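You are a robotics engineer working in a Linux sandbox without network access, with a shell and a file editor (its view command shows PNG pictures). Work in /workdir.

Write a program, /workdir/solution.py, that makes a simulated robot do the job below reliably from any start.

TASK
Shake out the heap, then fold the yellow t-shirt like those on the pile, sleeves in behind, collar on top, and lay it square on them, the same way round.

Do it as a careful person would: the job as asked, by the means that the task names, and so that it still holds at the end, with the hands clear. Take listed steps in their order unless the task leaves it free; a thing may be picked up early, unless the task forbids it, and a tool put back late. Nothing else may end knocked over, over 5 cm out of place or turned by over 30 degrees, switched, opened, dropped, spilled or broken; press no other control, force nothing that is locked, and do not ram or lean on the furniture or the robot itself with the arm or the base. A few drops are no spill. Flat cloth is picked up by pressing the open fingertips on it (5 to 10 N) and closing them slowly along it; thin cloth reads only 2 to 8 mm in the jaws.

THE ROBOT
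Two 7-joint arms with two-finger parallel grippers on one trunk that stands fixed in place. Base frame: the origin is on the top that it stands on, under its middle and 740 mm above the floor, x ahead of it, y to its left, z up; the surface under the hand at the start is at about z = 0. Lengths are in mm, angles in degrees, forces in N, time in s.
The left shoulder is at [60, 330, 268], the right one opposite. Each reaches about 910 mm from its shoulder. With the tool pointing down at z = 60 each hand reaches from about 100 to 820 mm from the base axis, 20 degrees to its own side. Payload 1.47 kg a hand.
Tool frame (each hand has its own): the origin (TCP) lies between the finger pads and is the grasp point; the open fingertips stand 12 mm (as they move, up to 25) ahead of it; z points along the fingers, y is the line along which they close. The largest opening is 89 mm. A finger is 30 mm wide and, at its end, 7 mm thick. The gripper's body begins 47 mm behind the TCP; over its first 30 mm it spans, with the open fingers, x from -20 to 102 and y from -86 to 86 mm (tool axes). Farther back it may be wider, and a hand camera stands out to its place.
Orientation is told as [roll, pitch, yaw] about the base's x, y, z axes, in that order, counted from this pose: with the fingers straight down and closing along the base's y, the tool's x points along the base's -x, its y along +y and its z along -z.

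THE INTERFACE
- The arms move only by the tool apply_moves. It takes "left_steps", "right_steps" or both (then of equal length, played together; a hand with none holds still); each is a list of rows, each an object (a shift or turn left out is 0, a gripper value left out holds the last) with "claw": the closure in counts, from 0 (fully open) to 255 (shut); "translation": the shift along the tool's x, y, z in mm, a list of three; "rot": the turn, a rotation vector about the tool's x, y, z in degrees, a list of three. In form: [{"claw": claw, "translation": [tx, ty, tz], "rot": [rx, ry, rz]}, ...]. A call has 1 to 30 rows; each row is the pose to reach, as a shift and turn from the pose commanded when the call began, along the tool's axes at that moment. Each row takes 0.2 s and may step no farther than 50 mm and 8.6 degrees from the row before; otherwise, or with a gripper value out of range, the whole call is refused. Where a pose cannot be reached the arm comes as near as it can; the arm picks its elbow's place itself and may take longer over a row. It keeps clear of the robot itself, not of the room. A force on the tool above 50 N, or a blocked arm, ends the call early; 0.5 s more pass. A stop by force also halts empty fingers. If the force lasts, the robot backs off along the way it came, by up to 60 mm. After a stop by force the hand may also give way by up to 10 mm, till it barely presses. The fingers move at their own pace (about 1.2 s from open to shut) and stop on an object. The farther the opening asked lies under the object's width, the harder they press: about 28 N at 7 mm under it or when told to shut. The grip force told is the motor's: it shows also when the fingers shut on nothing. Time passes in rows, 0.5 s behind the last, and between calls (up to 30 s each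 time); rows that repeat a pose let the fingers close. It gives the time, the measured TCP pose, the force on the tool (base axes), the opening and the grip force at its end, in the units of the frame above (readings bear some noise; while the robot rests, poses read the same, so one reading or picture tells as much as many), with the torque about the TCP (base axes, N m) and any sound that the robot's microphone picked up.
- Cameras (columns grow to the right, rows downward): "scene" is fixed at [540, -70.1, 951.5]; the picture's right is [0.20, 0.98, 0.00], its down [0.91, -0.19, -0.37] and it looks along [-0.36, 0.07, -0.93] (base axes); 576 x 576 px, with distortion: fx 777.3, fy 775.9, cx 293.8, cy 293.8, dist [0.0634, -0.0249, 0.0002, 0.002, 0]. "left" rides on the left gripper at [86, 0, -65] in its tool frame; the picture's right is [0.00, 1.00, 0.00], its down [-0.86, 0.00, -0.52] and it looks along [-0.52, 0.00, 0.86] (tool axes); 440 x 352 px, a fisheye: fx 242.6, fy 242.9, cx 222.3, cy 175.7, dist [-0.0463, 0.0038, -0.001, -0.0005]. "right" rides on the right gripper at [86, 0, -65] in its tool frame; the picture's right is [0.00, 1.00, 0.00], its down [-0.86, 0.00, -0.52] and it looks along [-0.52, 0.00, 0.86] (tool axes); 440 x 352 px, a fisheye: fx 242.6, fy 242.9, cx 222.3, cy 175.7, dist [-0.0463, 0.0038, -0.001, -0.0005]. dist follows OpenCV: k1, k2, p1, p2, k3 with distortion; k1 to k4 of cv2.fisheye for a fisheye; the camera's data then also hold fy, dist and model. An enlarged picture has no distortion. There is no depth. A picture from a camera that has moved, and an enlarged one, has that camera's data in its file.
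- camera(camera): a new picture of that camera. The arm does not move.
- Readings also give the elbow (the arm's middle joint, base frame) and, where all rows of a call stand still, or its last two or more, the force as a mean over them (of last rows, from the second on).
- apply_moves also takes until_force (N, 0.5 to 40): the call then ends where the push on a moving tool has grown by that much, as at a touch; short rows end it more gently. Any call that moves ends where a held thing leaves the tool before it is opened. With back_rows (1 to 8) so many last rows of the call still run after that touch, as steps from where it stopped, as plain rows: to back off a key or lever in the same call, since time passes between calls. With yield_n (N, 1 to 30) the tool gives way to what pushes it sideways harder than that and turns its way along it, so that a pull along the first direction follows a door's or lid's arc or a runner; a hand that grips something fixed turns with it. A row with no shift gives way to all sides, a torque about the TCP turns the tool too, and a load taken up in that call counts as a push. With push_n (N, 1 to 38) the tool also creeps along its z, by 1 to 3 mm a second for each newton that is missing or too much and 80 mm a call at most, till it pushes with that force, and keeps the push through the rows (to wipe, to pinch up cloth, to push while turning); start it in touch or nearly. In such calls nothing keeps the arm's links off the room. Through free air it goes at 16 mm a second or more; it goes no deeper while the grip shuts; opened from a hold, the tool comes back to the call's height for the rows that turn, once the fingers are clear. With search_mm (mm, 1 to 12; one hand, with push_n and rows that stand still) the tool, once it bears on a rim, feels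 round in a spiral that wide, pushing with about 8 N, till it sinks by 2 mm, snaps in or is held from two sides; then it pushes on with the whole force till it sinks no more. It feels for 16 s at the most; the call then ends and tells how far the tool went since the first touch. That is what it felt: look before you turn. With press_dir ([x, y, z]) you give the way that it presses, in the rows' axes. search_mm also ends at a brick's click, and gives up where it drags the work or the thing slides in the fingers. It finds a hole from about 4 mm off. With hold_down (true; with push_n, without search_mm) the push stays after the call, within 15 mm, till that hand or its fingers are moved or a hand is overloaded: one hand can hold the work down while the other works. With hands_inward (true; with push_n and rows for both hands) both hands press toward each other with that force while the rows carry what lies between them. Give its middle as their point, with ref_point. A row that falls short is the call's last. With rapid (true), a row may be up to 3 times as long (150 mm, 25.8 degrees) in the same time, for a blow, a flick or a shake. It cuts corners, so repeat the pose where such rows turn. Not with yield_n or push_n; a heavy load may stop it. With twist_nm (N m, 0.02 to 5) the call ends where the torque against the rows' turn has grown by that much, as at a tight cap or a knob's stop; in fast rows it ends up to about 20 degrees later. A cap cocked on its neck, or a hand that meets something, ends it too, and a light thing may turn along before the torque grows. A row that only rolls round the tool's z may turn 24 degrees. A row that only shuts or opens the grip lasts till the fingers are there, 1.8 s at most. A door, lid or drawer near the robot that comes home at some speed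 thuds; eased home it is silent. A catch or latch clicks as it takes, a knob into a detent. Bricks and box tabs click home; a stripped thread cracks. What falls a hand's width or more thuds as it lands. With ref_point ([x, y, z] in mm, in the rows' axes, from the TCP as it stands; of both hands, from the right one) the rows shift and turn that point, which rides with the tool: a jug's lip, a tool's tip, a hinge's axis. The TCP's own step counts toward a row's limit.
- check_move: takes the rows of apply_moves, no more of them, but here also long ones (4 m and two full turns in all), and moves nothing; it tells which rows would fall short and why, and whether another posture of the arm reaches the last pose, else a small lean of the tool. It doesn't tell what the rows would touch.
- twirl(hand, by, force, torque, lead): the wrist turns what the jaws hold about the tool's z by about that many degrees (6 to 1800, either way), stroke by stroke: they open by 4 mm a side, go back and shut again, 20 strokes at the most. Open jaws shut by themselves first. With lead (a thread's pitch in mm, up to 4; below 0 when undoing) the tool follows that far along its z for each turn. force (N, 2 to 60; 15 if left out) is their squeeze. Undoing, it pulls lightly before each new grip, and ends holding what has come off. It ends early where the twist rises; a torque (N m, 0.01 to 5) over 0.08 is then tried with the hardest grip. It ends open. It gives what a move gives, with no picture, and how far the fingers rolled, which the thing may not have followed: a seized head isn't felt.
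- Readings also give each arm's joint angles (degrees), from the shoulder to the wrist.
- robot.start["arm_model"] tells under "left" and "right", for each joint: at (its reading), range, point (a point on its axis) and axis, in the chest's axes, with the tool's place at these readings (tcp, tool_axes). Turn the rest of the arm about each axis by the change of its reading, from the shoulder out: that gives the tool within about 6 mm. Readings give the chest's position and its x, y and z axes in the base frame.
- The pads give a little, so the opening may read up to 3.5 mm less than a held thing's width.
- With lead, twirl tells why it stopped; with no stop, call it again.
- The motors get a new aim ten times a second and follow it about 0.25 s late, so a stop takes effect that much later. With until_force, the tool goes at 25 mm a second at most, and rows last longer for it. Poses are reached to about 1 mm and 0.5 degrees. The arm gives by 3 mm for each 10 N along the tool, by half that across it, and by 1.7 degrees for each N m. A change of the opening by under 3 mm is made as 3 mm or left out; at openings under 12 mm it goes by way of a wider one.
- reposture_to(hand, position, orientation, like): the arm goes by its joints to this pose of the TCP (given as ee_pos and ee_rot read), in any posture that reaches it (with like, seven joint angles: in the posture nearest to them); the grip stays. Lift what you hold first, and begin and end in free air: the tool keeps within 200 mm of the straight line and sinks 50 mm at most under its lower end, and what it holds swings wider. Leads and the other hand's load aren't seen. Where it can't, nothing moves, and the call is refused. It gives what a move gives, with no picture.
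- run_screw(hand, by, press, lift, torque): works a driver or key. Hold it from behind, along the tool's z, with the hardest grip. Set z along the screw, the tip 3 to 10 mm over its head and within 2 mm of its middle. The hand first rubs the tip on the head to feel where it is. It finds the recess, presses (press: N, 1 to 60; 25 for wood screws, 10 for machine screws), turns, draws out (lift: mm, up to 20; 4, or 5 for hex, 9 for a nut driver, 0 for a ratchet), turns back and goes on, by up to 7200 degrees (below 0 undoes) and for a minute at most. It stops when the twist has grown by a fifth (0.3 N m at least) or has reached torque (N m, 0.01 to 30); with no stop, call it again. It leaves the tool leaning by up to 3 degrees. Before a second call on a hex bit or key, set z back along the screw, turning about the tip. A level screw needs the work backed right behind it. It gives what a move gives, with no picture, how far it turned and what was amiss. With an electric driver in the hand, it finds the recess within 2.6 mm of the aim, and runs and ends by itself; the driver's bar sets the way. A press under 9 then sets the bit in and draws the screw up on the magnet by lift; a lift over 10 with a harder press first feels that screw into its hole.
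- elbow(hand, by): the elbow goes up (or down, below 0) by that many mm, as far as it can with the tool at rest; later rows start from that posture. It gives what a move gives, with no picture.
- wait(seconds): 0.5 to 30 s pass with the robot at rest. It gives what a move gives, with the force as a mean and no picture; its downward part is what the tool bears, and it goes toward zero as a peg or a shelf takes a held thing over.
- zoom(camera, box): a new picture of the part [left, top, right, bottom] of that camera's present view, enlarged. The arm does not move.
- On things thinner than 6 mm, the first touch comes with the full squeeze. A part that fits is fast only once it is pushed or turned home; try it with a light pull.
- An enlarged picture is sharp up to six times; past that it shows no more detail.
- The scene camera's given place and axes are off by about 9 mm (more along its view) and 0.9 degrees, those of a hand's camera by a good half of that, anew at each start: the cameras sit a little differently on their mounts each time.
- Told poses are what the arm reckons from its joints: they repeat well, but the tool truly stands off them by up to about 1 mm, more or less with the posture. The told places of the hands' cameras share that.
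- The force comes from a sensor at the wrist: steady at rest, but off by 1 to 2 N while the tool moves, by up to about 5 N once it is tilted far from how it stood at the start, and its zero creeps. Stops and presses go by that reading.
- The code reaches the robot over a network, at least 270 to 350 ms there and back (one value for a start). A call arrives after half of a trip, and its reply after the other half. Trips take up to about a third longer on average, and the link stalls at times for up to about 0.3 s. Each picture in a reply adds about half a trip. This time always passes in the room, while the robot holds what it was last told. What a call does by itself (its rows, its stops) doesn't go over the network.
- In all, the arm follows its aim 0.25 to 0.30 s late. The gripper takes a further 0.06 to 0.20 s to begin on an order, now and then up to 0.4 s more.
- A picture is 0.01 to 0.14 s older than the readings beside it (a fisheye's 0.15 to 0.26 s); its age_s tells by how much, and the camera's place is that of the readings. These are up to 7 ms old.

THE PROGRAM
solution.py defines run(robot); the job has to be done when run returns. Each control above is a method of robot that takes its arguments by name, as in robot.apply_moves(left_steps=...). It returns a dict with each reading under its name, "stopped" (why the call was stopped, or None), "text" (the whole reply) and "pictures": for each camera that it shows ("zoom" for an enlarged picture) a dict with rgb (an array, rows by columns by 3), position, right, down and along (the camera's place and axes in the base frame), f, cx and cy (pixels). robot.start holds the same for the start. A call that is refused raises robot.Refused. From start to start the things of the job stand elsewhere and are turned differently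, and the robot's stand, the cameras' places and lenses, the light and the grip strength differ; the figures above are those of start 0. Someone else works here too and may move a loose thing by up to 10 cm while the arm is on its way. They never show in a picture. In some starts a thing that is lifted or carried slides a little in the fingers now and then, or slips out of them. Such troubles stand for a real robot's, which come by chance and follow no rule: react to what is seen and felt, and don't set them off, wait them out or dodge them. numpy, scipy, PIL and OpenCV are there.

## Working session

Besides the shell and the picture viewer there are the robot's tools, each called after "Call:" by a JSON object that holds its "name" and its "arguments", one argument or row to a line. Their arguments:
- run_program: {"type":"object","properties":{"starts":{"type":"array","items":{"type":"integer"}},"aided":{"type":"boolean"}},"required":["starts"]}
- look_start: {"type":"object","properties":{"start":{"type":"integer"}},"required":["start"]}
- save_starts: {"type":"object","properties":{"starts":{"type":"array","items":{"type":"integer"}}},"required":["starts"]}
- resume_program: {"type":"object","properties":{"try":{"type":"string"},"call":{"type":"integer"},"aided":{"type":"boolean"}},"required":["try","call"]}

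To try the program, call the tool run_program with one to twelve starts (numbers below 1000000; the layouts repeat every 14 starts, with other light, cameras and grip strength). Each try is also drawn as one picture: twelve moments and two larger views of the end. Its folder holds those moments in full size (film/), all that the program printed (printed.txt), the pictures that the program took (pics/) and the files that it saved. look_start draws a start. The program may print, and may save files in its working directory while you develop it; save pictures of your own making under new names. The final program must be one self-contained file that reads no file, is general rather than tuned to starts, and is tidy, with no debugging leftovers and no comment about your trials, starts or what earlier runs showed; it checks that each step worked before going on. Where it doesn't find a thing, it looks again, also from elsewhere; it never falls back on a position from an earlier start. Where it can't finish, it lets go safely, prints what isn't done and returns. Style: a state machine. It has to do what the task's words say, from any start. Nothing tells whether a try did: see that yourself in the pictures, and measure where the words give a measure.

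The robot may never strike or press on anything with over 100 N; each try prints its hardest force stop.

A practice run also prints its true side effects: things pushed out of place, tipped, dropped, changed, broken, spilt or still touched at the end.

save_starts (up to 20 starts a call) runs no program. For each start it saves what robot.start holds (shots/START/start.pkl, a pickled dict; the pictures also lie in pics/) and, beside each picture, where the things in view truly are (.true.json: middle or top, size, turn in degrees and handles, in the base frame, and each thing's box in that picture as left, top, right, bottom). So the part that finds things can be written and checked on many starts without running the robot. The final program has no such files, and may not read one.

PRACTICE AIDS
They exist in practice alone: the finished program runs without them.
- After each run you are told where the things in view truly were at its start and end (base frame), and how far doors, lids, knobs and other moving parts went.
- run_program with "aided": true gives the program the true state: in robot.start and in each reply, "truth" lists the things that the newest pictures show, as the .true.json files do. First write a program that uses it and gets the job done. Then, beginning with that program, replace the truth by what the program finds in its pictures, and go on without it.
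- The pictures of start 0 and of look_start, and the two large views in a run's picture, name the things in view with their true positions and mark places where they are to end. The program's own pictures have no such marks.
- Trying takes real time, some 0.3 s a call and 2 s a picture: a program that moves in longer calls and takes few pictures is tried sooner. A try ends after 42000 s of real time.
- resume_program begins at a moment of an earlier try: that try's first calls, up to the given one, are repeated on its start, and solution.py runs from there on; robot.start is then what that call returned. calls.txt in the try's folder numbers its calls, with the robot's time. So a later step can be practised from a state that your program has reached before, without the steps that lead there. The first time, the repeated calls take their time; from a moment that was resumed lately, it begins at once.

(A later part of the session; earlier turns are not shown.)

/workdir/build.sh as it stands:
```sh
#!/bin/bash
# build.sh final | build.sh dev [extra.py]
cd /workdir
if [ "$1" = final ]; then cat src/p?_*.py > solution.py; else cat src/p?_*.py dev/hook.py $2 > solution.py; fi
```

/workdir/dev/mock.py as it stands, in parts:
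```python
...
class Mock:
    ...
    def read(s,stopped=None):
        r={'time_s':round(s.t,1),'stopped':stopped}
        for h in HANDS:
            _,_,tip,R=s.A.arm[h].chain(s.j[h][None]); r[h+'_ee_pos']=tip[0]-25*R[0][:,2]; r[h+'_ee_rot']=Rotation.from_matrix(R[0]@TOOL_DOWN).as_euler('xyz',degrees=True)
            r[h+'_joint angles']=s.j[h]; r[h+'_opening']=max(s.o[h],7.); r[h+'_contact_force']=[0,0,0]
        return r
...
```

```bash
cd /workdir && sed -n 1,430p src/p3_task.py
```

```text
# ---------------------------------------------------------------------------------------------
# The job: a state machine. Each state returns the next one.

VIEW_BOX = [60, 0, 380, 270]    # the part of a hand camera's picture that the fingers leave free
CLOTH_TOP = 4.0
PILE_RIM = 6.0                  # the pile's rounded rim, which its outline leaves out
COLLAR_RIM = 4.0                # and so much more where the collars lie
COLLAR_TIPS = 4.0               # how much of an outline's length is only the tips of the collar
JAWS = 42.0                     # opening with which a pinch begins
BITE = 25.0                     # how far inside an edge the inner finger lands
CUFF_OUT = 45.0                 # how far outside the line of the shirt's side a sleeve is held to fold it in
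CUFF_IN = 60.0                  # and how far inside the folded side its cuff is let go
RIM = 6.0                       # what an outline adds to the cloth's true width
LOOP = 8.0                      # cloth that a fold's bend takes up
FLAP_LEAN = 30.0
FLAP_END = 22.0                 # height at which a side is let go
HALF_END = 34.0                 # and the hem
HALF_SKEW = 0.9                 # the hem is folded up this much askew, since it slides back when it is carried
TRAIL_HEIGHTS = [0, 45, 70, 100, 142, 200, 280, 340]    # a hand that drags cloth at such a height ...
TRAIL_GAINS = [0, 10, 22, 42, 75, 127, 208, 275]        # ... draws it so much farther than on the table
HANG = 485.0                    # height of the hands when the shirt is shaken
SIDE_HANG = 440.0
HEM_HANG = 470.0                # how far the shirt hangs down from its hem
STRETCH = 25.0                  # how much the cloth gives when it is drawn taut
SIDE_SPAN = 400.0               # between the hands that hold the shirt's side, if its hem lies open
SIDE_SLACK = 12.0
HEM_TURN = -75.0                # how the hand at the hem's corner turns to hold the shirt by its side

# While the sides are folded, the left hand works at the shoulders and the right one at the hem.
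EXTRA_WIDTHS = {"left": 14.0, "right": -17.0}           # the hem is folded narrower, so that it stays hidden
GOOD_WIDTHS = {"left": (-13, 28), "right": (-36, 6)}    # by how much each end may be wider than the pile
FLAP_ERRORS = {"left": -1.0, "right": 4.0}              # by how much each hand folds in too little
TWISTED_ERRORS = {"left": 24.0, "right": -36.0}         # and with some of the hem wound round the fingers

CARRY_INSET = 32.0              # how far inside its sides the folded shirt is held
CARRY_BITE = 40.0               # and how far from its fold
CARRY_JAWS = 64.0
CARRY_Z = 3.5                   # height of the fingertips on all its layers
ALL_LAYERS = 4.8                # the least opening of a hand that holds them
CARRY_LEAN = 14.0               # how far the hands lean apart to have room
MOST_SKEW = 40.0
STAND_ROOM = 101.0              # the least distance of the shirt's outline from the axis of an arm's stand
PULL = 15.0                     # how far the collar is drawn back over the pile, which smooths the shirt
SWING = ((150, 0), (0, 0), (12, 15), (30, 70), (45, 110))   # the hands' way: back from its turn, and down
PAT_SPOTS = np.array([(-92, -55), (-92, 55), (20, 55), (20, -55)])  # from the middle: to the collar, and aside
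MOST_DRAPES = 9
MOST_STEPS = 240

HEAPED, LAID, CROSSWISE, ONE_SIDE_FOLDED, SIDES_FOLDED, FOLDED = range(6)


@dataclass
class Grip:
    """A pinch: the inner finger lands on the spot, the outer one sweeps in from the way outward."""
    spot: object
    out: object
    jaws: float = JAWS
    z: float = 0.3
    yaw: float = 0.0
    loop: float = 20.0      # cloth that a fold takes up, in its bend and under the fingertips
    twist: float = 0.0      # how the hand turns during a fold
    lean: float = FLAP_LEAN     # and how it leans at the end
    skew: float = 0.0       # how far the pinch is turned from square to the edge
    smooths: bool = True    # whether the opened fingers stroke the edge flat after a fold
    outside: float = 0.0    # on a sleeve: how far outside the line of the shirt's side


def turned_yaws(grips, across):
    """The hands' yaws once they have turned the line from the right grip to the left one to a way."""
    turn = angle_between(grips["left"].spot - grips["right"].spot, across)
    return {hand: grip.yaw + turn for hand, grip in grips.items()}


def pinch_legs(grips):
    """Press the open fingertips on the cloth and close them slowly along it."""
    starts = {hand: grip.spot + grip.out * grip.jaws / 2 for hand, grip in grips.items()}
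    inner, outer = (pick(starts, key=lambda hand: np.linalg.norm(starts[hand])) for pick in (min, max))
    apart, stops = starts[outer] - starts[inner], [(starts, 110), (starts, 22)]
    if 0 < np.linalg.norm(apart) < 200:     # so that they do not brush past each other, one comes from outside
        stops = [({**starts, outer: starts[inner] + 230 * unit(apart)}, 130), (starts, 70), (starts, 22)]
    legs = [Leg({h: Aim(places[h], g.z + z, g.yaw, level=True) for h, g in grips.items()},
                {h: g.jaws for h, g in grips.items()}) for places, z in stops]
    for i, share in enumerate([1, 0.75, 0.5, 0.25, 0, 0, 0]):
        aims = {}
        for hand, grip in grips.items():
            opening = share * grip.jaws
            drawn_back = np.interp(opening, [0, 8, 19, 33, 47, 61], [0.6, 0, -0.3, 0.1, 1.3, 3.9])
            xy = grip.spot + grip.out * (opening / 2 + 0.6 * (i == 5))
            aims[hand] = Aim(xy, grip.z - drawn_back, grip.yaw, None)
        legs.append(Leg(aims, {h: share * g.jaws for h, g in grips.items()}, pace=8, rest=int(i == 0)))
    return legs


def parting_legs(aims, away=(0, 0), still=()):
    """Open the fingers where they are and draw them off the cloth; some may only rise."""
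    def leg(out, up, leans, **how):
        return Leg({h: Aim(a.xy + np.multiply(away, out * (h not in still)), a.z + up, a.yaw, leans(a))
                    for h, a in aims.items()}, **how)

    return [leg(0, 3, lambda aim: None, jaws={h: 40 for h in aims}, rest=2),
            leg(26, 16, lambda aim: aim.lean, pace=15), leg(28, 95, lambda aim: (0, 0))]


def fold_legs(grips, line, height):
    """Carry the grips over a line and let them go on its other side."""
    legs = []
    for angle in (40, 90, 135, 180):
        aims, share = {}, angle / 180
        for hand, grip in grips.items():
            radius = line.beyond(grip.spot)
            xy = grip.spot + line.normal * (radius * (np.cos(np.radians(angle)) - 1) + grip.loop * share)
            z = 0.75 * radius * np.sin(np.radians(angle)) + height * share
            aims[hand] = Aim(xy, z, grip.yaw + grip.twist * min(angle / 135, 1),
                             line.normal * grip.lean * max(2 * share - 1, 0))
        legs.append(Leg(aims, pace=28))
    return legs + parting_legs(legs[-1].aims, -line.normal, [h for h, g in grips.items() if not g.smooths])


class Job:
    def __init__(self, robot):
        self.robot = robot
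        self.arms = Arms(robot)
        self.errors = {hand: np.zeros(6) for hand in HANDS}
        self.edge = self.middle = self.fold_line = self.sleeve_inset = None
        self.pile = self.other_red = self.target = self.collar_way = self.width = self.length = None
        self.shirt = self.lay = None
        self.surveyed = False
        self.stage = HEAPED
        self.by_hem = False         # whether the hands are thought to hold the hem
        self.hang = 0.0             # how far the shirt is thought to hang down from them
        self.lifts = self.turns = self.tucks = 0
        self.flap_errors = dict(FLAP_ERRORS)
        self.grip_errors = None     # the flap errors for the way in which the shirt's side is held
        self.smooth = False         # whether the side by which it was taken lay smooth
        self.drape_error = np.array([-6.0, -3.0])   # how far from its aim a draped shirt comes to lie
        self.drapes = 0
        self.tried_tips = []
        self.setbacks = Counter()
        self.undone = "the table was not surveyed"

    def run(self):
        state = self.survey
        for _ in range(MOST_STEPS):
            if state is None:
                break
            try:
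                state = state()
            except (Setback, ValueError, self.robot.Refused) as setback:
                print(f"{state.__name__}: {str(setback).splitlines()[0]}")
                self.setbacks[state.__name__] += 1
                if self.setbacks[state.__name__] % 3 == 0:
                    self.stage = HEAPED
                state = self.break_free if state == self.let_go else self.let_go
        else:
            with suppress(Setback, self.robot.Refused):
                self.let_go()
        print(f"Not done: {self.undone}." if self.undone else "The shirt lies folded on the pile.")

    # Looking

    def picture(self, hand):
        return self.robot.zoom(camera=hand, box=VIEW_BOX)["pictures"]["zoom"]

    def see(self, hand, height=CLOTH_TOP):
        return View(remounted(self.picture(hand), self.errors[hand]), self.arms.frame, height)

    def lookout(self, shift=0, height=440):
        return Aim((max(self.edge - 210, 215), self.middle + shift), height, 180, (15, 0))

    def aside(self, hand, clear_of=None):
        """Where an idle hand waits, out of the view and away from a place."""
        away = 370 if clear_of is None else max(370, SIDE[hand] * (clear_of[1] - self.middle) + 330)
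        x = max(self.edge - 30, self.arms.arm[hand].shoulder[0] + 220)
        return Aim((x, self.middle + SIDE[hand] * away), 330, 180)

    def travel(self, aims, jaws=None):
        """Move both hands through the air: together or one after the other, whichever is clearer."""
        ways = [[Leg(aims, jaws or {})]]
        if len(aims) == 2 and not self.arms.keeps(ways[0], 12):
            for hand in HANDS:
                ways.append([Leg({hand: aims[hand]}, jaws or {}), Leg({OTHER[hand]: aims[OTHER[hand]]})])
                ways.append([Leg({hand: self.aside(hand)}, jaws or {})]
                            + [Leg({h: aims[h]}) for h in (OTHER[hand], hand)])
            ways = [self.arms.best(ways, lambda legs: legs, -5) or ways[0]]
        self.arms.move(ways[0])

    def reach_out(self, hand, pose):
        """Stretch an arm out to a place with hardly a turn of its wrist: its elbow leaves what is behind it."""
        arms, now = self.arms, self.arms.pose[hand]
        yaw = arms.easy_yaw(hand, pose) + 0.9 * (now[5] - arms.easy_yaw(hand, now))
        arms.move([Leg({hand: Aim(pose[:2], pose[2], yaw, pose[3:5])})])

    def stand_back(self):
        """Bring the left camera over the work and the right hand out of its view."""
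        aims = {"left": self.lookout(10), "right": self.aside("right")}
        self.travel(aims, {hand: 89 for hand in HANDS})
        for hand in HANDS:
            self.arms.settle(hand, self.arms.pose[hand])

    def look_at_pile(self, height=PILE_TOP):
        centre = self.pile.centre
        self.travel({"left": self.aside("left"),
                     "right": Aim(centre + [40, 0], 340, self.arms.easy_yaw("right", centre), (8, 0))},
                    {"right": 89})
        return self.see("right", height)

    def note_pile(self, view):
        pile = view.pile()
        if pile is not None:
            self.pile = self.arms.pile = pile
            self.other_red = view.red_beside(pile)
            self.collar_way = view.collar_way(pile)
            self.target = pile.centre + self.collar_way * COLLAR_RIM / 2
            self.length = np.ptp(pile.points @ self.collar_way) + 2 * PILE_RIM + COLLAR_RIM
            self.width = np.ptp(pile.points @ leftward(self.collar_way)) + 2 * PILE_RIM
        return pile is not None

    def lay_out(self):
        """Choose the free part of the table on which the shirt is spread and folded.

        On a short table the far sleeve hangs over the edge and holds the shirt back as it is laid
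        down, so the other sleeve is then held farther in, and folded over farther.
        """
        self.middle = max(self.pile.points[:, 1].max() + 255,
                          min(-25, 1.2 * (self.arms.arm["left"].shoulder[1] - 330)))
        self.fold_line = float(np.interp(self.edge, [400, 450, 500], [92, 144, 175]))
        self.sleeve_inset = float(np.interp(self.edge, [400, 440], [24, 0]))

    @property
    def half_shirt(self):
        return HEM_PER_WIDTH * self.width / 2

    # Handling cloth

    def tip_grip(self, tip):
        spot = tip.xy - 36 * tip.way
        return Grip(spot, tip.way, 50, PILE_TOP + CARRY_Z if self.pile.outside(spot) < 0 else Grip.z)

    def sleeve_grip(self, shape, side, up, most=0.0, off_edge=5.0):
        """The grip on a sleeve's upper edge, up to some way outside the line of the shirt's side."""
        top, sign = (shape.points @ up).max(), side.normal @ leftward(up)
        for outside in np.arange(most, min(most, 0) - 26, -4):
            line = side.shifted(outside)
            reach = shape.reach(up, [sign * line.level, sign * (line.level + 12)])
            spot = line.meet(Line(up, reach[0] - BITE - 2))
            if reach.min() > top - 120 and spot[0] < self.edge - off_edge and self.pile.outside(spot) > 45:
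                loose = min(CUFF_OUT - outside, 32)     # a longer loose cuff is drawn and turned in more
                return Grip(spot, up, loop=40 - 0.4 * loose, twist=-70 - 0.6 * loose, smooths=False, outside=outside)
        return None

    def far_side_grips(self, sleeve_out, off_edge=5.0):
        """The grips on the far sleeve, and on the far side as near to the hem as there is cloth and room."""
        lay = self.lay
        across = lay.far.shifted(-BITE).meet(lay.hem.shifted(-19)) @ lay.axis + np.arange(0, 60, 6)
        spots = np.outer(across, lay.axis) + np.outer(self.shirt.reach(lay.out, across) - BITE, lay.out)
        good = (self.shirt.reach(lay.out, across - 10) > lay.far.level - 18) & (self.pile.outside(spots) > 40)
        return {"left": self.sleeve_grip(self.shirt, lay.sleeve_seam, lay.axis, sleeve_out, off_edge),
                "right": Grip(spots[np.argmax(good)], lay.out)}

    def choose_grips(self, pairings, legs_of, least=0):
        """Of some ways to share out grips, and the two yaws of each hand, the easiest for the arms."""
        options = []
        for grips in (p for p in pairings if all(p.values())):
            choices = [self.arms.yaws(h, g.spot, g.out) for h, g in grips.items()]
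            for yaws in itertools.product(*choices):
                options.append({h: replace(g, yaw=yaw) for (h, g), yaw in zip(grips.items(), yaws)})
        return self.arms.best(options, lambda grips: pinch_legs(grips) + legs_of(grips), least)

    def pinch(self, grips):
        if grips is None:
            raise Setback("the cloth is out of reach")
        self.arms.move(pinch_legs(grips))
        self.check_hold(grips)

    def holds(self, hand):
        return 0.9 < self.arms.opening(hand) < 32

    def check_hold(self, hands):
        for hand in hands:
            if not self.holds(hand):
                raise Setback(f"the {hand} hand holds no cloth")

    def release(self, hands, away=(0, 0)):
        poses = {h: self.arms.pose[h] for h in hands}
        self.arms.move(parting_legs({h: Aim(p[:2], p[2], p[5]) for h, p in poses.items()}, away))

    def yaws(self):
        return {hand: self.arms.pose[hand][5] for hand in HANDS}

    def pair(self, x, z, span, yaws, lean=(0, 0), shift=0, **leg):
        """A leg that holds the hands abreast; x and z are one value, or one for each hand."""
        return Leg({h: Aim((x, self.middle + shift + SIDE[h] * span / 2), z, yaws[h], lean)
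                    for h, x, z in zip(HANDS, np.broadcast_to(x, 2), np.broadcast_to(z, 2))}, **leg)

    def lift_legs(self, grips, height):
        """Raise two grips and bring them abreast, turning the cloth between them as needed."""
        left, right = (grips[h].spot for h in HANDS)
        span, turn = min(np.linalg.norm(left - right), 320), angle_between(left - right, (0, 1))
        centre = (left + right) / 4 + np.array([self.edge - 60, self.middle]) / 2
        across = heading(90 - turn / 2) * span / 2
        return [Leg({h: Aim(g.spot, g.z + 120, g.yaw) for h, g in grips.items()}),
                Leg({h: Aim(centre + SIDE[h] * across, 310, g.yaw + turn / 2) for h, g in grips.items()}),
                self.pair(self.edge - 60, height, span - 15, turned_yaws(grips, (0, 1)))]

    def stretch(self, height, most):
        """Draw the hands apart till the cloth between them is taut; tells its length at ease."""
        self.check_hold(HANDS)
        if not self.arms.move([self.pair(self.edge - 60, height, most, self.yaws(), pace=8)], until_force=3):
            raise Setback("the cloth did not come taut")
        return self.arms.pose["left"][1] - self.arms.pose["right"][1] - STRETCH

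    def shake(self, height, span):
        swings = [(0, 0), (90, -40), (-40, 0), (90, -40), (-40, 0), (0, 0)]
        legs = [self.pair(self.edge - 60 + x, height + z, span, self.yaws(), pace=140) for x, z in swings]
        legs[-1].rest = 2
        self.arms.move(legs, rapid=True)
        self.check_hold(HANDS)

    def drag_legs(self, height, span, yaws, flat_x, least_x, shift=0):
        """Hang the cloth over the table's edge and draw it smooth over that.

        It ends lying as if the hands had drawn it along the table to some x; they rise instead of
        coming nearer than the least x.
        """
        gain = np.maximum(np.subtract(least_x, flat_x), 10)
        return [self.pair(self.edge + 45, height - 60, span, yaws, shift=shift),
                self.pair(self.edge + 45, 170, span, yaws, shift=shift),
                self.pair(self.edge - 90 + flat_x - np.max(flat_x), 80, span, yaws, shift=shift),
                self.pair(flat_x + gain, np.interp(gain, TRAIL_GAINS, TRAIL_HEIGHTS), span, yaws, shift=shift, pace=36)]

    def lay_legs(self, span, yaws, hang, least_x=180, shift=0, end_height=65):
        """Lay down a shirt that hangs some way down, so that its lower end lies flat on the table."""
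        span = min(span, 440)
        legs = self.drag_legs(HANG, span, yaws, self.edge - hang, least_x, shift=shift)
        return legs + [self.pair(legs[-1].aims["left"].xy[0] + 10, end_height, span, yaws, shift=shift)]

    def hem_lay_legs(self, span, yaws):
        """The same for a shirt that hangs by its hem: its right sleeve is to lie clear of the pile."""
        return self.lay_legs(span, yaws, HEM_HANG, shift=float(np.clip(40 - self.middle, 0, 40)), end_height=140)

    def side_lay_legs(self, span, yaws, errors, least_x=170):
        """Lay down the shirt that hangs by its side, and fold that side back over it."""
        flaps = np.array([self.half_shirt - BITE - (self.width + EXTRA_WIDTHS[h]) / 2 + errors[h] for h in HANDS])
        shift = float(np.clip((SIDE_SPAN - span) / 2, -5, 25))
        ends = self.fold_line + flaps - LOOP + (0.85 * self.sleeve_inset, 0)
        legs = self.drag_legs(SIDE_HANG, span, yaws, self.fold_line - flaps, least_x, shift)
        legs += [self.pair(self.fold_line + 14, 55, span - SIDE_SLACK / 2, yaws, (-FLAP_LEAN / 2, 0), shift, pace=28),
                 self.pair(ends, FLAP_END, span - SIDE_SLACK, yaws, (-FLAP_LEAN, 0), shift, pace=20)]
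        return legs + parting_legs(legs[-1].aims, (1, 0))

    # States

    def survey(self):
        """Find the table's far edge and the pile, and set the hands' cameras right."""
        arms = self.arms
        poses = {"left": np.array([320, 0, 420, 15, 0, 180.0]), "right": np.array([560, -340, 340, -6, 0, 180.0])}
        with suppress(Setback):
            self.reach_out("right", poses["right"])
        postures = {h: arms.arm[h].upright(poses[h]) for h in HANDS}
        first = max(HANDS, key=lambda h: min(arms.swing_gap(h, postures[h], arms.joints(OTHER[h])),
                                             arms.swing_gap(OTHER[h], postures[OTHER[h]], postures[h])))
        for hand in (first, OTHER[first]):
            arms.settle(hand, poses[hand])
        for shift in ((0, 0), (60, -90), (60, 110)):
            arms.move([Leg({h: Aim(p[:2] + shift, p[2], p[5], p[3:5]) for h, p in poses.items()})])
            shots = [(hand, self.picture(hand)) for hand in HANDS]
            table = far_edge([View(picture, arms.frame, 0) for _, picture in shots])
            if table is not None:
                arms.set_room(*table, None)
                if any(self.note_pile(View(picture, arms.frame, PILE_TOP)) for _, picture in shots[::-1]):
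                    break
                arms.set_room(0.0, None, None)
        else:
            self.undone = "the table's edge or the pile was not found"
            return None
        self.edge = table[1]
        self.lay_out()

        x, y = self.edge - 150, self.middle
        for hand, aim in (("left", Aim((x, y + 90), 330, 250, (0, 15))),
                          ("left", Aim((x, y + 40), 260, 110, (0, -12))),
                          ("right", Aim((x, y - 30), 380, 250, (5, 14))),
                          ("right", Aim((x, y - 30), 300, 160, (12, -4)))):
            self.travel({hand: aim, OTHER[hand]: self.aside(OTHER[hand])})
            shots.append((hand, self.picture(hand)))
        self.errors = mount_errors(shots, arms.frame, self.edge)
        angle, self.edge = far_edge([View(remounted(picture, self.errors[hand]), np.eye(3), 0)
                                     for hand, picture in shots]) or table
        arms.set_room(angle, self.edge, self.pile)
        self.note_pile(self.look_at_pile())
        self.lay_out()
        self.surveyed = True
        return self.assess

    def assess(self):
        """Look at the shirt and take the next step that its shape allows."""
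        self.undone = "the shirt is not folded and laid on the pile"
        self.stand_back()
        view = self.see("left")
        shirt = self.shirt = view.shirt(self.edge)
        if shirt is None:
            return self.search
        if self.stage == HEAPED:
            return self.spread
        if self.stage == FOLDED and shirt.size.max() < self.length + 40 and shirt.fill > 0.8:
            return self.carry
        if np.ptp(shirt.points[:, 1]) > 1.65 * self.length:
            step = self.next_fold(view)
            if step:
                return step
        self.lifts += 1
        return self.take_edge if self.lifts % 7 or shirt.hem(2 * self.half_shirt) else self.spread

    def next_fold(self, view):
        """The step for a shirt that may lie along the table's edge, or None if it is not fit for any."""
        if self.stage >= SIDES_FOLDED:
            lay = self.lay = Crosswise(self.shirt, self.width, sides_folded=True)
            if (max(lay.near.rough, lay.far.rough) < 14 and lay.beyond < 12 and lay.hem.rough < 20
                    and all(low < lay.widths[h] - self.width < high for h, (low, high) in GOOD_WIDTHS.items())):
                return self.fold_in_half
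        lay = self.lay = Crosswise(self.shirt, self.width)
        if self.stage == SIDES_FOLDED and self.tucks < 2 and 12 < lay.beyond < 90 and lay.widths["right"] < self.width + 15:
            return self.fold_cuff
        self.smooth = lay.far.rough < 10 and lay.hem.rough < 13 and lay.hem_skew < 10
        passable = self.stage > LAID and max(lay.far.rough, lay.hem.rough, lay.hem_skew) < 22 and lay.beyond < 130
        if not passable and not (self.smooth and 30 < lay.beyond < 115):
            return None
        if (self.stage == ONE_SIDE_FOLDED and self.smooth
                and abs(lay.widths["left"] - lay.collar - self.half_shirt - RIM) < 15):
```

```bash
cd /workdir && sed -n 431,843p src/p3_task.py
```

```text
            self.learn_flaps()
            if (lay.near.rough < 13 and lay.taper < 5 and abs(2 * lay.collar - self.width - EXTRA_WIDTHS["left"]) < 24
                    and view.print_area(self.shirt) < 150):
                return self.fold_far_side
        self.turns += 1
        return self.turn_over if self.turns % (11 if self.smooth else 5) else None

    def search(self):
        """Look for the shirt on and round the pile, and then on the left."""
        self.stage = HEAPED
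        self.shirt = self.look_at_pile(PILE_TOP / 2).shirt(self.edge)
        if self.shirt is None:
            self.travel({"left": replace(self.aside("left"), z=440), "right": self.lookout(-60)})
            self.shirt = self.see("left").shirt(self.edge) or self.see("right").shirt(self.edge)
        if self.shirt is None:
            self.undone = "the yellow shirt was not found"
            return None
        return self.spread

    def learn_flaps(self):
        """Note by how much the last fold of the near side has left each end of the shirt too wide."""
        for hand, width in self.lay.widths.items():
            excess = width - (self.half_shirt + (self.width + EXTRA_WIDTHS[hand]) / 2 + RIM)
            error = self.flap_errors[hand] + 0.35 * np.clip(excess, -15, 15)
            self.flap_errors[hand] = float(np.clip(error, -25, 25))

    def let_go(self):
        """Put down what the hands still hold, on the table, and open them."""
        arms = self.arms
        holding = [hand for hand in HANDS if self.holds(hand)]
        empty = [hand for hand in HANDS if hand not in holding and arms.pose[hand][2] < 130]
        if empty:
            self.release(empty)
        if any(arms.pose[h][2] > 170 for h in holding):
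            self.stage = HEAPED
            if len(holding) == 1:
                self.travel({OTHER[holding[0]]: self.aside(OTHER[holding[0]])})
            spots = {h: self.middle + SIDE[h] * 110 * (len(holding) - 1) for h in holding}
            arms.move([Leg({h: Aim((x, spots[h]), z, arms.pose[h][5]) for h in holding})
                       for x, z in ((self.edge - 40, HANG), (self.edge - 130, HANG), (self.edge - 260, 80))])
        if holding:
            self.release(holding)
        return self.assess if self.surveyed else self.survey

    def break_free(self):
        """Open the hands where they are, and bring each one aside by whatever way is clear."""
        arms = self.arms
        self.stage = HEAPED
        arms.move([Leg(jaws={hand: 45 for hand in HANDS}, rest=2)])
        for hand in HANDS:
            pose = arms.pose[hand]
            with suppress(Setback):
                arms.move([Leg({hand: Aim(pose[:2], max(pose[2], 200), pose[5])})])
        for hand in 2 * HANDS if self.surveyed else ():
            aim = self.aside(hand)
            arms.settle(hand, np.r_[aim.xy, aim.z, 0, 0, aim.yaw])
        return self.let_go

    def spread(self):
        """Draw the heap out by one tip, and take the other end too."""
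        arms, x = self.arms, self.edge - 170

        def trail_legs(grips):
            (hand, grip), = grips.items()
            over = (grip.spot + self.shirt.centre) / 2
            stops = [(grip.spot, grip.z + 130), (over, grip.z + 270), ((x, self.middle - SIDE[hand] * 60), 520),
                     ((x, self.middle - SIDE[hand] * 80), 400), ((x, self.middle + SIDE[hand] * 230), 120)]
            return [Leg({hand: Aim(xy, z, grip.yaw)}) for xy, z in stops]

        tips = [t for t in self.shirt.tips() if t.xy[0] < self.edge + 5]
        tips.sort(key=lambda t: sum(np.linalg.norm(t.xy - old) < 30 for old in self.tried_tips))
        for tip, hand in itertools.product(tips, HANDS):
            other = OTHER[hand]
            if not arms.keeps([Leg({other: self.aside(other, tip.xy)})], -5):
                continue
            self.travel({other: self.aside(other, tip.xy)})
            first = self.choose_grips([{hand: self.tip_grip(tip)}], trail_legs)
            if first:
                self.tried_tips.append(tip.xy)
                break
        else:
            raise Setback("no tip of the shirt is within reach")
        self.pinch(first)
        self.stage = HEAPED
        arms.move(trail_legs(first))
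        self.check_hold(first)

        self.travel({other: self.lookout(-SIDE[hand] * 130, 400)}, {other: 89})
        trail = self.see(other).shirt(self.edge)
        if trail is None:
            raise Setback("the shirt's loose end is not in view")

        def lift_legs(grips):
            yaws = {hand: first[hand].yaw, other: grips[other].yaw}
            return [Leg({other: Aim(grips[other].spot, 120, yaws[other])}), self.pair(self.edge - 60, HANG, 280, yaws)]

        second = self.choose_grips(
            [{other: self.tip_grip(trail.end((0, -SIDE[hand])))}],
            lambda grips: lift_legs(grips)
            + self.lay_legs(440, {hand: first[hand].yaw, other: grips[other].yaw}, 330), -5)
        self.pinch(second)
        arms.move(lift_legs(second))
        self.by_hem, self.hang = False, 330
        return self.shake_out

    def edge_grips(self):
        """Pairs of grips by which to lift the shirt, the best first; whether they are the hem's; its hang."""
        hem, neck = self.shirt.hem(2 * self.half_shirt), self.shirt.far_neck()
        if hem:
            along = leftward(hem.out)
            left, right = (Grip(tip.xy - BITE * way - 19 * hem.out, way)
                           for tip, way in ((hem.left, along), (hem.right, -along)))
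            yield [left, right], True, HEM_HANG
            yield [self.tip_grip(hem.left), right], True, HEM_HANG
        if neck:
            ends = [self.sleeve_grip(self.shirt, neck.side_line(side, self.half_shirt), neck.up) for side in (1, -1)]
            if all(ends):
                yield ends, False, HEM_HANG - 15
        for edge in self.shirt.free_edges()[:3]:
            yield [self.tip_grip(edge.left), self.tip_grip(edge.right)], False, HEM_HANG + 20

    def take_edge(self):
        """Lift the shirt by the corners of its hem or, while that is hidden, of another edge."""
        for ends, by_hem, hang in self.edge_grips():
            def legs_of(grips):
                yaws, legs = turned_yaws(grips, (0, 1)), self.lift_legs(grips, HANG)
                if not by_hem:
                    return legs + self.lay_legs(440, yaws, 420)
                legs += self.hem_lay_legs(2 * (self.half_shirt - BITE), yaws)
                return legs + [Leg({"right": replace(legs[-1].aims["right"], yaw=yaws["right"] + HEM_TURN)})]

            ends.sort(key=lambda grip: -grip.spot[1])
            pairings = [ends] if unit(ends[0].spot - ends[1].spot)[1] > 0.5 else [ends, ends[::-1]]
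            grips = self.choose_grips([dict(zip(HANDS, p)) for p in pairings], legs_of, 0 if by_hem else 5)
            if grips:
                self.pinch(grips)
                self.arms.move(self.lift_legs(grips, HANG))
                self.by_hem, self.hang = by_hem, hang
                return self.shake_out
        return self.spread

    def shake_out(self):
        """Stretch the hanging shirt, shake it and lay it down."""
        span = self.stretch(HANG, 620)
        self.shake(HANG, span)
        self.stage = LAID
        if self.by_hem and abs(span - 2 * (self.half_shirt - BITE)) < 45:
            self.arms.move(self.hem_lay_legs(span, self.yaws()))
            self.release(["left"])
            self.lifts = self.turns = 0
            return self.take_sleeve
        hang = min(self.hang, np.interp(span, [380, 470], [490, 420]))
        clear = float(np.clip(self.pile.points[:, 1].max() + 300 - self.middle, 0, 50))
        for shift, least_x in itertools.product((clear, 0), (120, 150, 180)):
            legs = self.lay_legs(span, self.yaws(), hang, least_x, shift)
            if self.arms.keeps(legs, 10):
                break
        self.arms.move(legs)
        self.release(HANDS)
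        return self.assess

    def take_sleeve(self):
        """While the right hand holds the hem's corner, the left one takes the sleeve on that side."""
        corner, hem_yaw = self.arms.pose["right"][:2], self.yaws()["right"]

        def yaws_of(grips):
            return {"left": grips["left"].yaw + 90, "right": hem_yaw + HEM_TURN}

        def turn_legs(grips):
            yaws = yaws_of(grips)
            return [Leg({"left": Aim(grips["left"].spot, 130, yaws["left"] - 90)}),
                    Leg({"left": Aim((self.edge - 30, self.middle + 30), 330, yaws["left"] - 45),
                         "right": Aim((max(self.edge - 230, 240), self.middle - 190), 310, yaws["right"])}),
                    self.pair(self.edge - 60, SIDE_HANG, 330, yaws)]

        misses = 0
        for room in ((0, 0), (-45, 0), (-80, -20), (-100, -60), (-40, -110), (20, -145)):
            if any(room):
                leg = Leg({"right": Aim(corner + room, 140 + 0.5 * min(room[0], 0), hem_yaw + HEM_TURN)})
                if not self.arms.keeps([leg], 0):
                    continue
                self.arms.move([leg])
            self.check_hold(["right"])
            self.travel({"left": self.lookout(60)}, {"left": 89})
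            top = self.see("left").shirt(self.edge)
            neck = top and top.far_neck()
            if neck is None:
                raise Setback("the collar is not seen")
            if neck.xy[0] < self.edge - 95 and not any(room):
                raise Setback("the shirt has not come to lie flat")
            sleeve = self.sleeve_grip(top, neck.side_line(-1, self.half_shirt), neck.up, -12 * misses)
            grips = self.choose_grips([{"left": sleeve}], lambda grips: turn_legs(grips)
                                      + self.side_lay_legs(360, yaws_of(grips), TWISTED_ERRORS))
            if grips:
                self.arms.move(pinch_legs(grips))
                if self.holds("left"):
                    self.arms.move(turn_legs(grips))
                    self.grip_errors, self.smooth = TWISTED_ERRORS, False
                    return self.lay_and_fold_near_side
                self.release(["left"])
                misses += 1
        raise Setback("the sleeve cannot be pinched")

    def turn_over(self):
        """Take the shirt by its far side, to lay it down again with the other face up."""
        def yaws_of(grips):
            return {h: g.yaw - bearing(self.lay.out) for h, g in grips.items()}

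        def lift_legs(grips):
            return [Leg({h: Aim(g.spot, 120, g.yaw) for h, g in grips.items()}),
                    self.pair(self.edge - 60, SIDE_HANG, 330, yaws_of(grips))]

        def errors_of(grips):
            return {**self.flap_errors, "left": self.flap_errors["left"] + grips["left"].outside + self.sleeve_inset}

        ways = ([self.fold_line - 20, 170], 6), (170, 0)
        for outside, (least_x, least) in itertools.product(range(0, 49, 12), ways):
            grips = self.choose_grips(
                [self.far_side_grips(outside - self.sleeve_inset, 14)],
                lambda grips: lift_legs(grips) + self.side_lay_legs(SIDE_SPAN, yaws_of(grips), errors_of(grips), least_x), least)
            if grips:
                self.pinch(grips)
                self.arms.move(lift_legs(grips))
                self.grip_errors = errors_of(grips)
                return self.lay_and_fold_near_side
        return self.take_edge

    def lay_and_fold_near_side(self):
        """Draw the shirt that hangs by its side onto the table, and fold that side back over it."""
        span = self.stretch(SIDE_HANG, 510)
        self.shake(SIDE_HANG, span)
        least_x = [170, 170]
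        for i in range(2):
            for x in range(50, 171, 10):
                least_x[i] = x
                legs = self.side_lay_legs(span, self.yaws(), self.grip_errors, least_x)
                if self.arms.keeps(legs[:4], 10):
                    break
        self.arms.move(legs[:4])
        self.check_hold(HANDS)
        self.arms.move(legs[4:])
        self.stage = ONE_SIDE_FOLDED if self.smooth else CROSSWISE
        return self.assess

    def fold_far_side(self):
        """Fold the far side and its sleeve onto the back, so that the collar lies in the middle."""
        lay = self.lay
        widths = {h: self.width + EXTRA_WIDTHS[h] for h in HANDS}
        widths["left"] = np.clip(2 * lay.collar, widths["left"] - 5, widths["left"] + 5)
        left, right = (lay.near.shifted(-widths[h] - LOOP).meet(lay.ends[h]) for h in HANDS)
        line = Line.through(left, leftward(unit(right - left)))
        grips = self.choose_grips([self.far_side_grips(CUFF_OUT)], lambda grips: fold_legs(grips, line, FLAP_END))
        self.pinch(grips)
        self.stage, self.tucks = SIDES_FOLDED, 0
        self.arms.move(fold_legs(grips, line, FLAP_END))
        return self.assess

    def fold_cuff(self):
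        """Fold the end of the far sleeve, which still sticks out, across the back."""
        lay = self.lay
        self.tucks += 1
        tip = self.shirt.end(lay.far.normal)
        outside = max(lay.beyond - BITE, 11)
        line = lay.far.shifted((outside - CUFF_IN) / 2)
        grip = Grip(tip.xy - (lay.beyond - outside) * lay.out, lay.out, loop=0)
        grips = self.choose_grips([{"left": grip}], lambda grips: fold_legs(grips, line, FLAP_END))
        self.pinch(grips)
        self.arms.move(fold_legs(grips, line, FLAP_END))
        return self.assess

    def fold_in_half(self):
        """Fold the hem up onto the shoulders."""
        lay = self.lay
        middle = lay.near.shifted(-self.width / 2).meet(Line(lay.axis, lay.top + 9 - max(lay.length / 2, self.length)))
        line = Line.through(middle, turned(-lay.axis, HALF_SKEW))
        ends = [lay.hem.meet(side.shifted(-26)) for side in (lay.near, lay.far)]
        bite = BITE + np.clip(40 - self.pile.outside(np.array(ends)).min(), 0, 20)
        for smooths, lean, least in ((True, FLAP_LEAN, 3), (True, 15, 3), (False, 15, 2), (False, 0, -2), (False, 0, -8)):
            near, far = (Grip(end + bite * lay.axis, -lay.axis, z=1, lean=lean) for end in ends)
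            near.smooths, far.smooths = smooths, least > 0
            grips = self.choose_grips([{"left": far, "right": near}, {"left": near, "right": far}],
                                      lambda grips: fold_legs(grips, line, HALF_END), least)
            if grips:
                break
        self.pinch(grips)
        self.stage = FOLDED
        self.arms.move(fold_legs(grips, line, HALF_END))
        return self.assess

    def carry(self):
        """Bring the folded shirt from the table onto the pile."""
        self.undone = "the folded shirt is not on the pile"
        self.note_pile(self.look_at_pile())
        self.stand_back()
        self.drape(Packet(self.see("left").shirt(self.edge) or self.shirt, (0, 1)), 0)
        return self.pat

    def lay_again(self):
        """Lift the shirt that lies askew on the pile, and drape it once more."""
        self.stand_back()
        self.drape(Packet(self.shirt, self.collar_way), PILE_TOP)
        return self.pat

    def pat(self):
        """Pat down the ridges that the fingers have left in the shirt on the pile."""
        axes = np.array([self.collar_way, leftward(self.collar_way)])
        yaw = self.arms.yaws("right", self.target, axes[1])[0]
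        self.travel({"left": self.aside("left")})
        self.arms.move([Leg({"right": Aim(self.target + spot @ axes, PILE_TOP + z, yaw, lean, level=True)},
                            {"right": 50}, pace)
                        for spot in PAT_SPOTS for z, lean, pace in ((70, (0, 0), 46), (8, None, 16), (70, None, 46))])
        return self.inspect

    def inspect(self):
        """Check the shirt on the pile: one that is only off or untidy is laid again, a worse one folded anew."""
        view = self.look_at_pile(PILE_TOP + 12)
        shirt = self.shirt = view.shirt(self.edge)
        slack = min(self.drapes, 6)     # at first more is asked than the task demands
        self.stage = HEAPED
        self.drapes += 1
        if shirt is None:
            return self.assess
        packet, axes = Packet(shirt, self.collar_way), np.array([self.collar_way, leftward(self.collar_way)])
        size = np.array([self.length, self.width]) + RIM
        misfit = np.abs(size - (packet.length, packet.width)).max()
        spread = (shirt.points - self.target) @ axes.T
        edges = np.array([spread.min(0) + size / 2, spread.max(0) - size / 2 - (COLLAR_TIPS, 0)])
        off_stand = np.linalg.norm(shirt.points - self.arms.arm["right"].shoulder[:2], axis=1).min() > STAND_ROOM
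        folded = misfit < 26 and packet.rough < 16 and shirt.fill > 0.83 and view.print_area(shirt) > 600
        neat = (folded and misfit < 16 + slack and packet.rough < 9 + slack / 2 and packet.flare < 14 + 1.5 * slack
                and view.crease_area(shirt, self.collar_way) < 60 + 30 * slack)
        square = (off_stand and np.abs(edges).max() < 15 + slack
                  and abs(angle_between(packet.way, self.collar_way)) < 6 + slack / 4)
        if neat and square and view.pile_beside(shirt, self.other_red) < 25:
            self.undone = None
            return None
        self.undone = f"the shirt on the pile is not {'square on it' if neat else 'neat'}"
        if self.drapes == MOST_DRAPES:
            return None
        if folded and not (neat and square) and self.drapes % 3:
            self.drape_error += 0.6 * (edges.mean(0) + (0 if off_stand else 12, 0)) @ axes
            return self.lay_again
        return self.spread

    def drape(self, packet, height):
        """Lift a folded shirt by the ends of its fold and drape it on the pile, collar first.

        The left hand has to lean sideways to reach the pile. It takes its corner as much askew, so
        that the shirt hangs straight from it there.
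        """
        ends = [Grip(packet.fold.shifted(-CARRY_BITE).meet(side.shifted(-CARRY_INSET)), packet.fold.normal,
                     CARRY_JAWS, height + CARRY_Z) for side in packet.sides]
        left, right = ends[::-1] if height else ends
        arm, inward, inward_there = self.arms.arm["left"], unit(right.spot - left.spot), leftward(self.collar_way)
        more_lean = (arm.easy_lean(self.target - inward_there * (self.width / 2 - CARRY_INSET)) @ inward_there
                     - max(arm.easy_lean(left.spot) @ inward, CARRY_LEAN))
        left.skew = np.clip(more_lean, 0, MOST_SKEW) * np.sign(angle_between(inward, left.out))
        left.out = turned(left.out, left.skew)
        for short in range(40, 160, 10):
            grips = self.choose_grips([{"left": left, "right": right}],
                                      lambda grips: sum(self.carry_legs(grips, packet.length, short), []), 2)
            if grips:
                break
        self.pinch(grips)
        if min(self.arms.opening(hand) for hand in HANDS) < ALL_LAYERS:
            raise Setback("a hand has not caught all layers of the folded shirt")
        self.stage = HEAPED
        self.arms.move(self.carry_legs(grips, packet.length, short)[0])
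        for short in range(short, 160, 10):
            _, swing, lay = self.carry_legs(grips, packet.length, short)
            if self.arms.reaches(swing):
                break
        self.check_hold(HANDS)
        self.arms.move(swing, rapid=True)
        self.arms.move(lay)

    def carry_legs(self, grips, length, short):
        """The legs that bring the hanging packet over the pile, and those that drape it there.

        The hands stop some way short of the pile's collar edge; a swing sends the collar on to it.
        """
        left, right = (grips[h].spot for h in HANDS)
        origin, forward = (left + right) / 2, -self.collar_way
        turn = angle_between(left - right, leftward(forward))
        hang = length - CARRY_BITE + PULL
        high = PILE_TOP + hang - PULL + 38
        start = self.target - self.drape_error + forward * (short - length / 2 - PULL)

        def abreast(centre, z, share=1.0, lean=0, **leg):
            aims = {}
            for hand, grip in grips.items():
                out = turned(grip.spot - origin, share * turn)
                easy = -self.arms.arm[hand].easy_lean(centre + out) @ unit(out)
                sideways = -unit(out) * max(CARRY_LEAN + abs(grip.skew) - easy, 0)
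                square = grip.skew * np.interp(z, [PILE_TOP + 20, PILE_TOP + 110], [0, 1])
                yaw = grip.yaw + share * turn - square
                aims[hand] = Aim(centre + out, z, yaw, sideways - forward * lean, leeway=10)
            return Leg(aims, **leg)

        wait = start + forward * SWING[0][0]
        via = np.array([max(origin[0], wait[0]) + 30, origin[1]])
        bring = [abreast(origin, grips["right"].z + 90, 0, pace=25), abreast(via, high, 0, pace=30)]
        bring += [abreast(via + share * 0.6 * (wait - via) * [0, 1], high, share, pace=30) for share in (1 / 3, 2 / 3, 1)]
        bring += [abreast(wait, high, lean=20, pace=25)]
        swing = [abreast(start + forward * back, high - down, lean=20, pace=90) for back, down in SWING]
        swing[0].rest = 4
        lay = [abreast(start + forward * (hang - short - 12), PILE_TOP + 55, lean=20, pace=22),
               abreast(start + forward * (hang - short), PILE_TOP + 16, lean=FLAP_LEAN, pace=15)]
        return bring, swing, lay + parting_legs(lay[-1].aims, forward)


def run(robot):
    Job(robot).run()
```

```bash
cd /workdir && cat dev/hook.py; ls runs | tail -30
```

```text
# ---- dev hook ----
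import os as _os,sys as _sys,pickle as _pk,time as _time,traceback as _tb
np.set_printoptions(precision=1,suppress=True,linewidth=220)
class Spy:
    def __init__(s,r): s._r=r; s.start=r.start; s.Refused=r.Refused; s.n=0; s.t0=_time.time(); s.k=0; s.job=None; s.state=''; s.truth=None
    def _log(s,name,o):
        s.n+=1
        if o.get('truth'): s.truth=o['truth']
        if 'left_ee_pos' in o and name not in('zoom','camera'):
            f=lambda h:f"{h[0]} {np.round(o[h+'_ee_pos']).astype(int).tolist()} F{np.round(o[h+'_contact_force']).astype(int).tolist()} o{o[h+'_opening']}"
            print(f"   #{s.n} t={o['time_s']} [{_time.time()-s.t0:.0f}] {name[:5]} {f('left')} {f('right')}",(o['stopped'] or '')[:110],'SHORT '+o['text'][:300] if 'short' in o.get('text','') else '')
        if name=='check_move': print(f'   #{s.n} check',o['text'][:200])
        return o
    def __getattr__(s,name):
        return lambda **k: s._log(name,getattr(s._r,name)(**k))
    def apply_moves(s,**k):
        o=s._log('apply_moves',s._r.apply_moves(**k))
        if s.state in SNAP and getattr(s._r,'mock',0) is not True and any(o[h+'_opening']<36 for h in HANDS):
            q=s._log('camera',s._r.camera(camera='scene')); cv2.imwrite(f'snap{s.n:03d}_{s.state[:10]}.jpg',q['pictures']['scene']['rgb'][...,::-1])
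            y=[x for x in q.get('truth') or [] if x['name']=='yellow t-shirt']; print('      own',y and np.int_(y[0]['own_corners']).tolist(),y and y[0]['neck'])
        return o
    def zoom(s,**k):
        o=s._log('zoom',s._r.zoom(**k)); j=s.job
        if j.edge is not None and j.errors['left'].any():
            s.k+=1; h=k['camera']; name=f"v{s.k:02d}_{s.state}"
            T={x['name']:x for x in s.truth or []}
            _pk.dump(dict(pic=remounted(o['pictures']['zoom'],j.errors[h]),frame=j.arms.frame,edge=j.edge,truth=T,call=s.n,pose=dict(j.arms.pose),mem=mem(j),state=s.state),open(name+'.pkl','wb'))
            y=T.get('yellow t-shirt'); print(f'   #{s.n} pic',name,y and (np.int_(y['own_corners']).tolist(),y['neck'],y['lies_open'],y['top_z']))
        return o
def mem(j):
    return dict(errors=j.errors,edge=j.edge,middle=j.middle,fold_line=j.fold_line,angle=-bearing(j.arms.frame[:2,0]),pile=j.pile.pixels,collar_way=j.collar_way,width=j.width,length=j.length,stage=j.stage,start={k:j.robot.start[k] for k in('arm_model','chest position')})
def insp(s,v,pile,w,L,W,red=np.uint8(0)):
    p=Packet(s,w); ax=np.array([w,leftward(w)]); size=np.array([L,W])+6; sp=(s.points-pile.centre)@ax.T
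    return 'size %.0f %.0f rough %.0f flare %.0f fill %.2f print %.0f edges fold %.0f collar %.0f sides %.0f %.0f ang %.1f red %.0f crease %.0f'%(p.length,p.width,p.rough,p.flare,s.fill,v.print_area(s),sp[:,0].min()+size[0]/2,sp[:,0].max()-size[0]/2,sp[:,1].min()+size[1]/2,sp[:,1].max()-size[1]/2,angle_between(p.way,w),v.pile_beside(s,red),v.crease_area(s,w))
def _wrap(name):
    f=getattr(Job,name)
    def g(self):
        self.robot.last=self.robot.state; self.robot.state=name; print('==',name)
        if name in STOP_AT: self.undone='dev stop'; return None
        r=f(self)
        if name=='survey' and r: print('   edge',round(self.edge),'mid',round(self.middle),'pile',self.pile.centre,round(self.width),round(self.length),self.collar_way,self.errors)
        if name=='assess' and self.shirt is not None:
            s=self.shirt; print('   shape',self.stage,int(s.area),s.centre,s.size,'fill %.2f'%s.fill,'print',int(self._v.print_area(s)),[round(float(t.cover),2) for t in s.tips()][:4])
            if self.stage in(2,3,4):
              try: l=Crosswise(s,self.width,self.stage==4); print('   cross w %.0f %.0f len %.0f hemskew %.1f taper %.1f rough %.0f/%.0f/%.0f beyond %.0f ang %.1f near %.0f collar %.0f'%(*l.widths.values(),l.length,l.hem_skew,l.taper,l.near.rough,l.far.rough,l.hem.rough,l.beyond,bearing(l.out),-l.near.level,l.collar),'line',round(self.fold_line),'errs',[round(x) for x in self.flap_errors.values()])
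              except Exception as e: print(e)
        if name=='inspect' and self.shirt is not None: print('   insp',insp(self.shirt,self._v,self.pile,self.collar_way,self.length,self.width,self.other_red),r and r.__name__)
        if name=='inspect' and r and r.__name__=='spread' and not REDO: self.undone='dev no redo'; return None
        if self.arms.reading['time_s']>TIME_LIMIT and name=='assess' and self.stage<STAGE_FREE: self.undone='dev time limit'; return None
        return r
    g.__name__=name; setattr(Job,name,g)
NWHY=2; REDO=False; STOP_AT=(); TIME_LIMIT=330; STAGE_FREE=4; VARIANTS={}; SPLIT=(); SNAP=(); RESUME=None
for _n in [n for n in('survey','assess','let_go','spread','take_edge','shake_out','take_sleeve','turn_over','lay_and_fold_near_side','fold_far_side','fold_in_half','fold_cuff','carry','inspect','lay_again','pat','search','break_free') if hasattr(Job,n)]: _wrap(_n)
_move=Arms.move; _plan=Arms.plan; _stretch=Job.stretch; _cl=Job.carry_legs
def _pl(self,*a): self.last=_plan(self,*a); return self.last
def _st(self,*a):
    r=_stretch(self,*a); print('   span %.0f'%r); return r
def _c(self,g,l,short): self._short=short; return _cl(self,g,l,short)
def why(A,p):
    b={h:A.arm[h].balls(p.joints[h][None]) for h in HANDS}; out=[]
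    def near(x,rx,y,ry):
        D=np.linalg.norm(x[:,None]-y,axis=2)-rx[:,None]-ry; i,j=np.unravel_index(D.argmin(),D.shape); return D.min(),i,j
    P=np.r_[BALL_RADII[6:13]+12,BALL_RADII[13:]]; d,i,j=near(b['left'][0][6:],P,b['right'][0][6:],P); out.append((d,i+6,j+6,'padded'))
    out.append((*near(b['left'][0],BALL_RADII,b['right'][0],BALL_RADII),'between'))
    for h in HANDS:
        x=b[h][0]; q=p.joints[h]; a=A.arm[h]; d,i,j=near(x[4:],BALL_RADII[4:],A.mast,MAST_BALLS[:,3]); out.append((d,i+4,j,h+' mast'))
        d,i,j=near(x[10:],BALL_RADII[10:]+13*(np.arange(10,len(x))>=len(x)-3),x[:4],BALL_RADII[:4]); out.append((d,i+10,j,h+' own'))
        if A.edge: w=x[4:,0]-BALL_RADII[4:]-(A.edge-WALL); out.append((w.min(),w.argmin()+4,0,h+' wall'))
        out.append((A.room_gap(b[h])[0]+.1,0,0,h+' room')); sl=np.minimum(q-a.limits[:,0],a.limits[:,1]-q); out.append((4*sl.min(),sl.argmin()+1,int(q[sl.argmin()]),h+' joint'))
        out.append((30-5*np.linalg.norm(a.chain(q[None])[2][0]-p.poses[h][:3]),0,0,h+' miss'))
    d,i,j,n=min(out); return '%s %.0f (%d,%d) leg %d L%s R%s'%(n,d,i,j,len(p.stations),p.poses['left'].round().astype(int).tolist(),p.poses['right'].round().astype(int).tolist())
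_best=Arms.best
def _b(self,options,legs_of,least=0):
    r=_best(self,options,legs_of,least)
    if r is None:
        ps=sorted((self.plan(legs_of(o),least) for o in options),key=lambda p:(-len(p.stations),-p.worst))
        for p in ps[:NWHY]: print('   ?? best',why(self,p))
    return r
Arms.best=_b
def _mv(self,legs,**k):
    globals()['MOST_ROWS']=8 if self.robot.state in SPLIT and not k and any(self.opening(h)<22 for h in HANDS) else 30
    if k.get('rapid') and self.robot.state in('carry','lay_again'): print('   short',self.robot.job._short,[[int(x) for h in HANDS for x in st[-1][h][3:]] for _,st in self.plan(legs).stations[:7]])
    if self.robot.state in('lay_and_fold_near_side','shake_out') and not k and len(legs)>3 and legs[1].aims and legs[1].aims['left'].z==170: print('   drag end',[(np.round(a.xy).tolist(),round(a.z)) for a in legs[3].aims.values()])
    try: return _move(self,legs,**k)
    except Setback as e:
        p=self.last; print('   !! move',e,why(self,p),'of',len(legs),self.pose,[self.joints(h) for h in HANDS]); raise
    finally:
        p=self.last
        if p.safe and 'until_force' not in k:
            e=[np.linalg.norm(self.arm[h].chain(p.joints[h][None])[0][0,3]-self.arm[h].chain(self.joints(h)[None])[0][0,3]) for h in HANDS]
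            print('      plan worst %.0f now %.0f elbow err %.0f %.0f'%(p.worst,self.clearance(),*e),'lean',self.pose['left'][3:].round(),self.pose['right'][3:].round())
_see=Job.see
def _s(self,*a): self._v=_see(self,*a); return self._v
Job.see=_s
_pinch=Job.pinch
def _pi(self,g):
    if g: print('   grips',{h[0]:(x.spot.round().tolist(),round(x.yaw),round(x.skew)) for h,x in g.items()},'u %.0f'%self.lay.far.beyond(g['left'].spot) if self.robot.state=='fold_far_side' else '')
    return _pinch(self,g)
Job.pinch=_pi
Arms.move=_mv; Arms.plan=_pl; Job.stretch=_st; Job.carry_legs=_c
def run(robot):
    real=getattr(robot,'mock',0) is not True
    if real:
        _sys.stdout=open('log.txt','w',buffering=1)
        S=int(_os.getcwd().split('start')[-1].split('_')[0])
        globals().update(VARIANTS.get(S,{})); print('start',S,VARIANTS.get(S))
    spy=Spy(robot)
    if RESUME:
        d=_pk.load(open(RESUME,'rb')); m=d['mem']; spy.start={**m['start'],**robot.start}; j=spy.job=Job(spy)
        for k in('errors','edge','middle','fold_line','collar_way','width','length','stage'): setattr(j,k,m[k])
        j.surveyed=True; j.other_red=np.uint8(0); j.pile=Shape(m['pile'][:,None]); j.target=j.pile.centre+2*j.collar_way; j.arms.set_room(m['angle'],j.edge,j.pile); j.lay_out(); j.survey=getattr(j,d['state'])
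    else: spy.job=Job(spy)
    if not real: robot.spy=spy
    try: spy.job.run()
    except Exception: _tb.print_exc(file=_sys.stdout)
def side_view(j):
    c=j.pile.centre; j.travel({'right':j.aside('right',c)}); j.travel({'left':Aim(c+[20,270],110,270,(0,-25))})
    cv2.imwrite('snap999_side.jpg',cv2.resize(j.robot._r.zoom(camera='left',box=[110,30,330,250])['pictures']['zoom']['rgb'][...,::-1],(440,440)))
035_start206
035_start207
035_start209
035_start210
035_start217
035_start224
036_start225
036_start226
036_start228
036_start230
036_start231
036_start233
036_start235
036_start236
036_start238
036_start252
036_start266
036_start280
038_start114
038_start140
038_start154
038_start210
038_start238
038_start3
038_start42
038_start84
039_start233
040_start233
041_start233
042_start233
```

```bash
cd /workdir && ./build.sh dev dev/x36.py && python3 -c "import ast;ast.parse(open('solution.py').read())" && tail -2 solution.py
```

```text
    cv2.imwrite('snap999_side.jpg',cv2.resize(j.robot._r.zoom(camera='left',box=[110,30,330,250])['pictures']['zoom']['rgb'][...,::-1],(440,440)))
TIME_LIMIT=900; SNAP=('lay_again',); REDO=True
```

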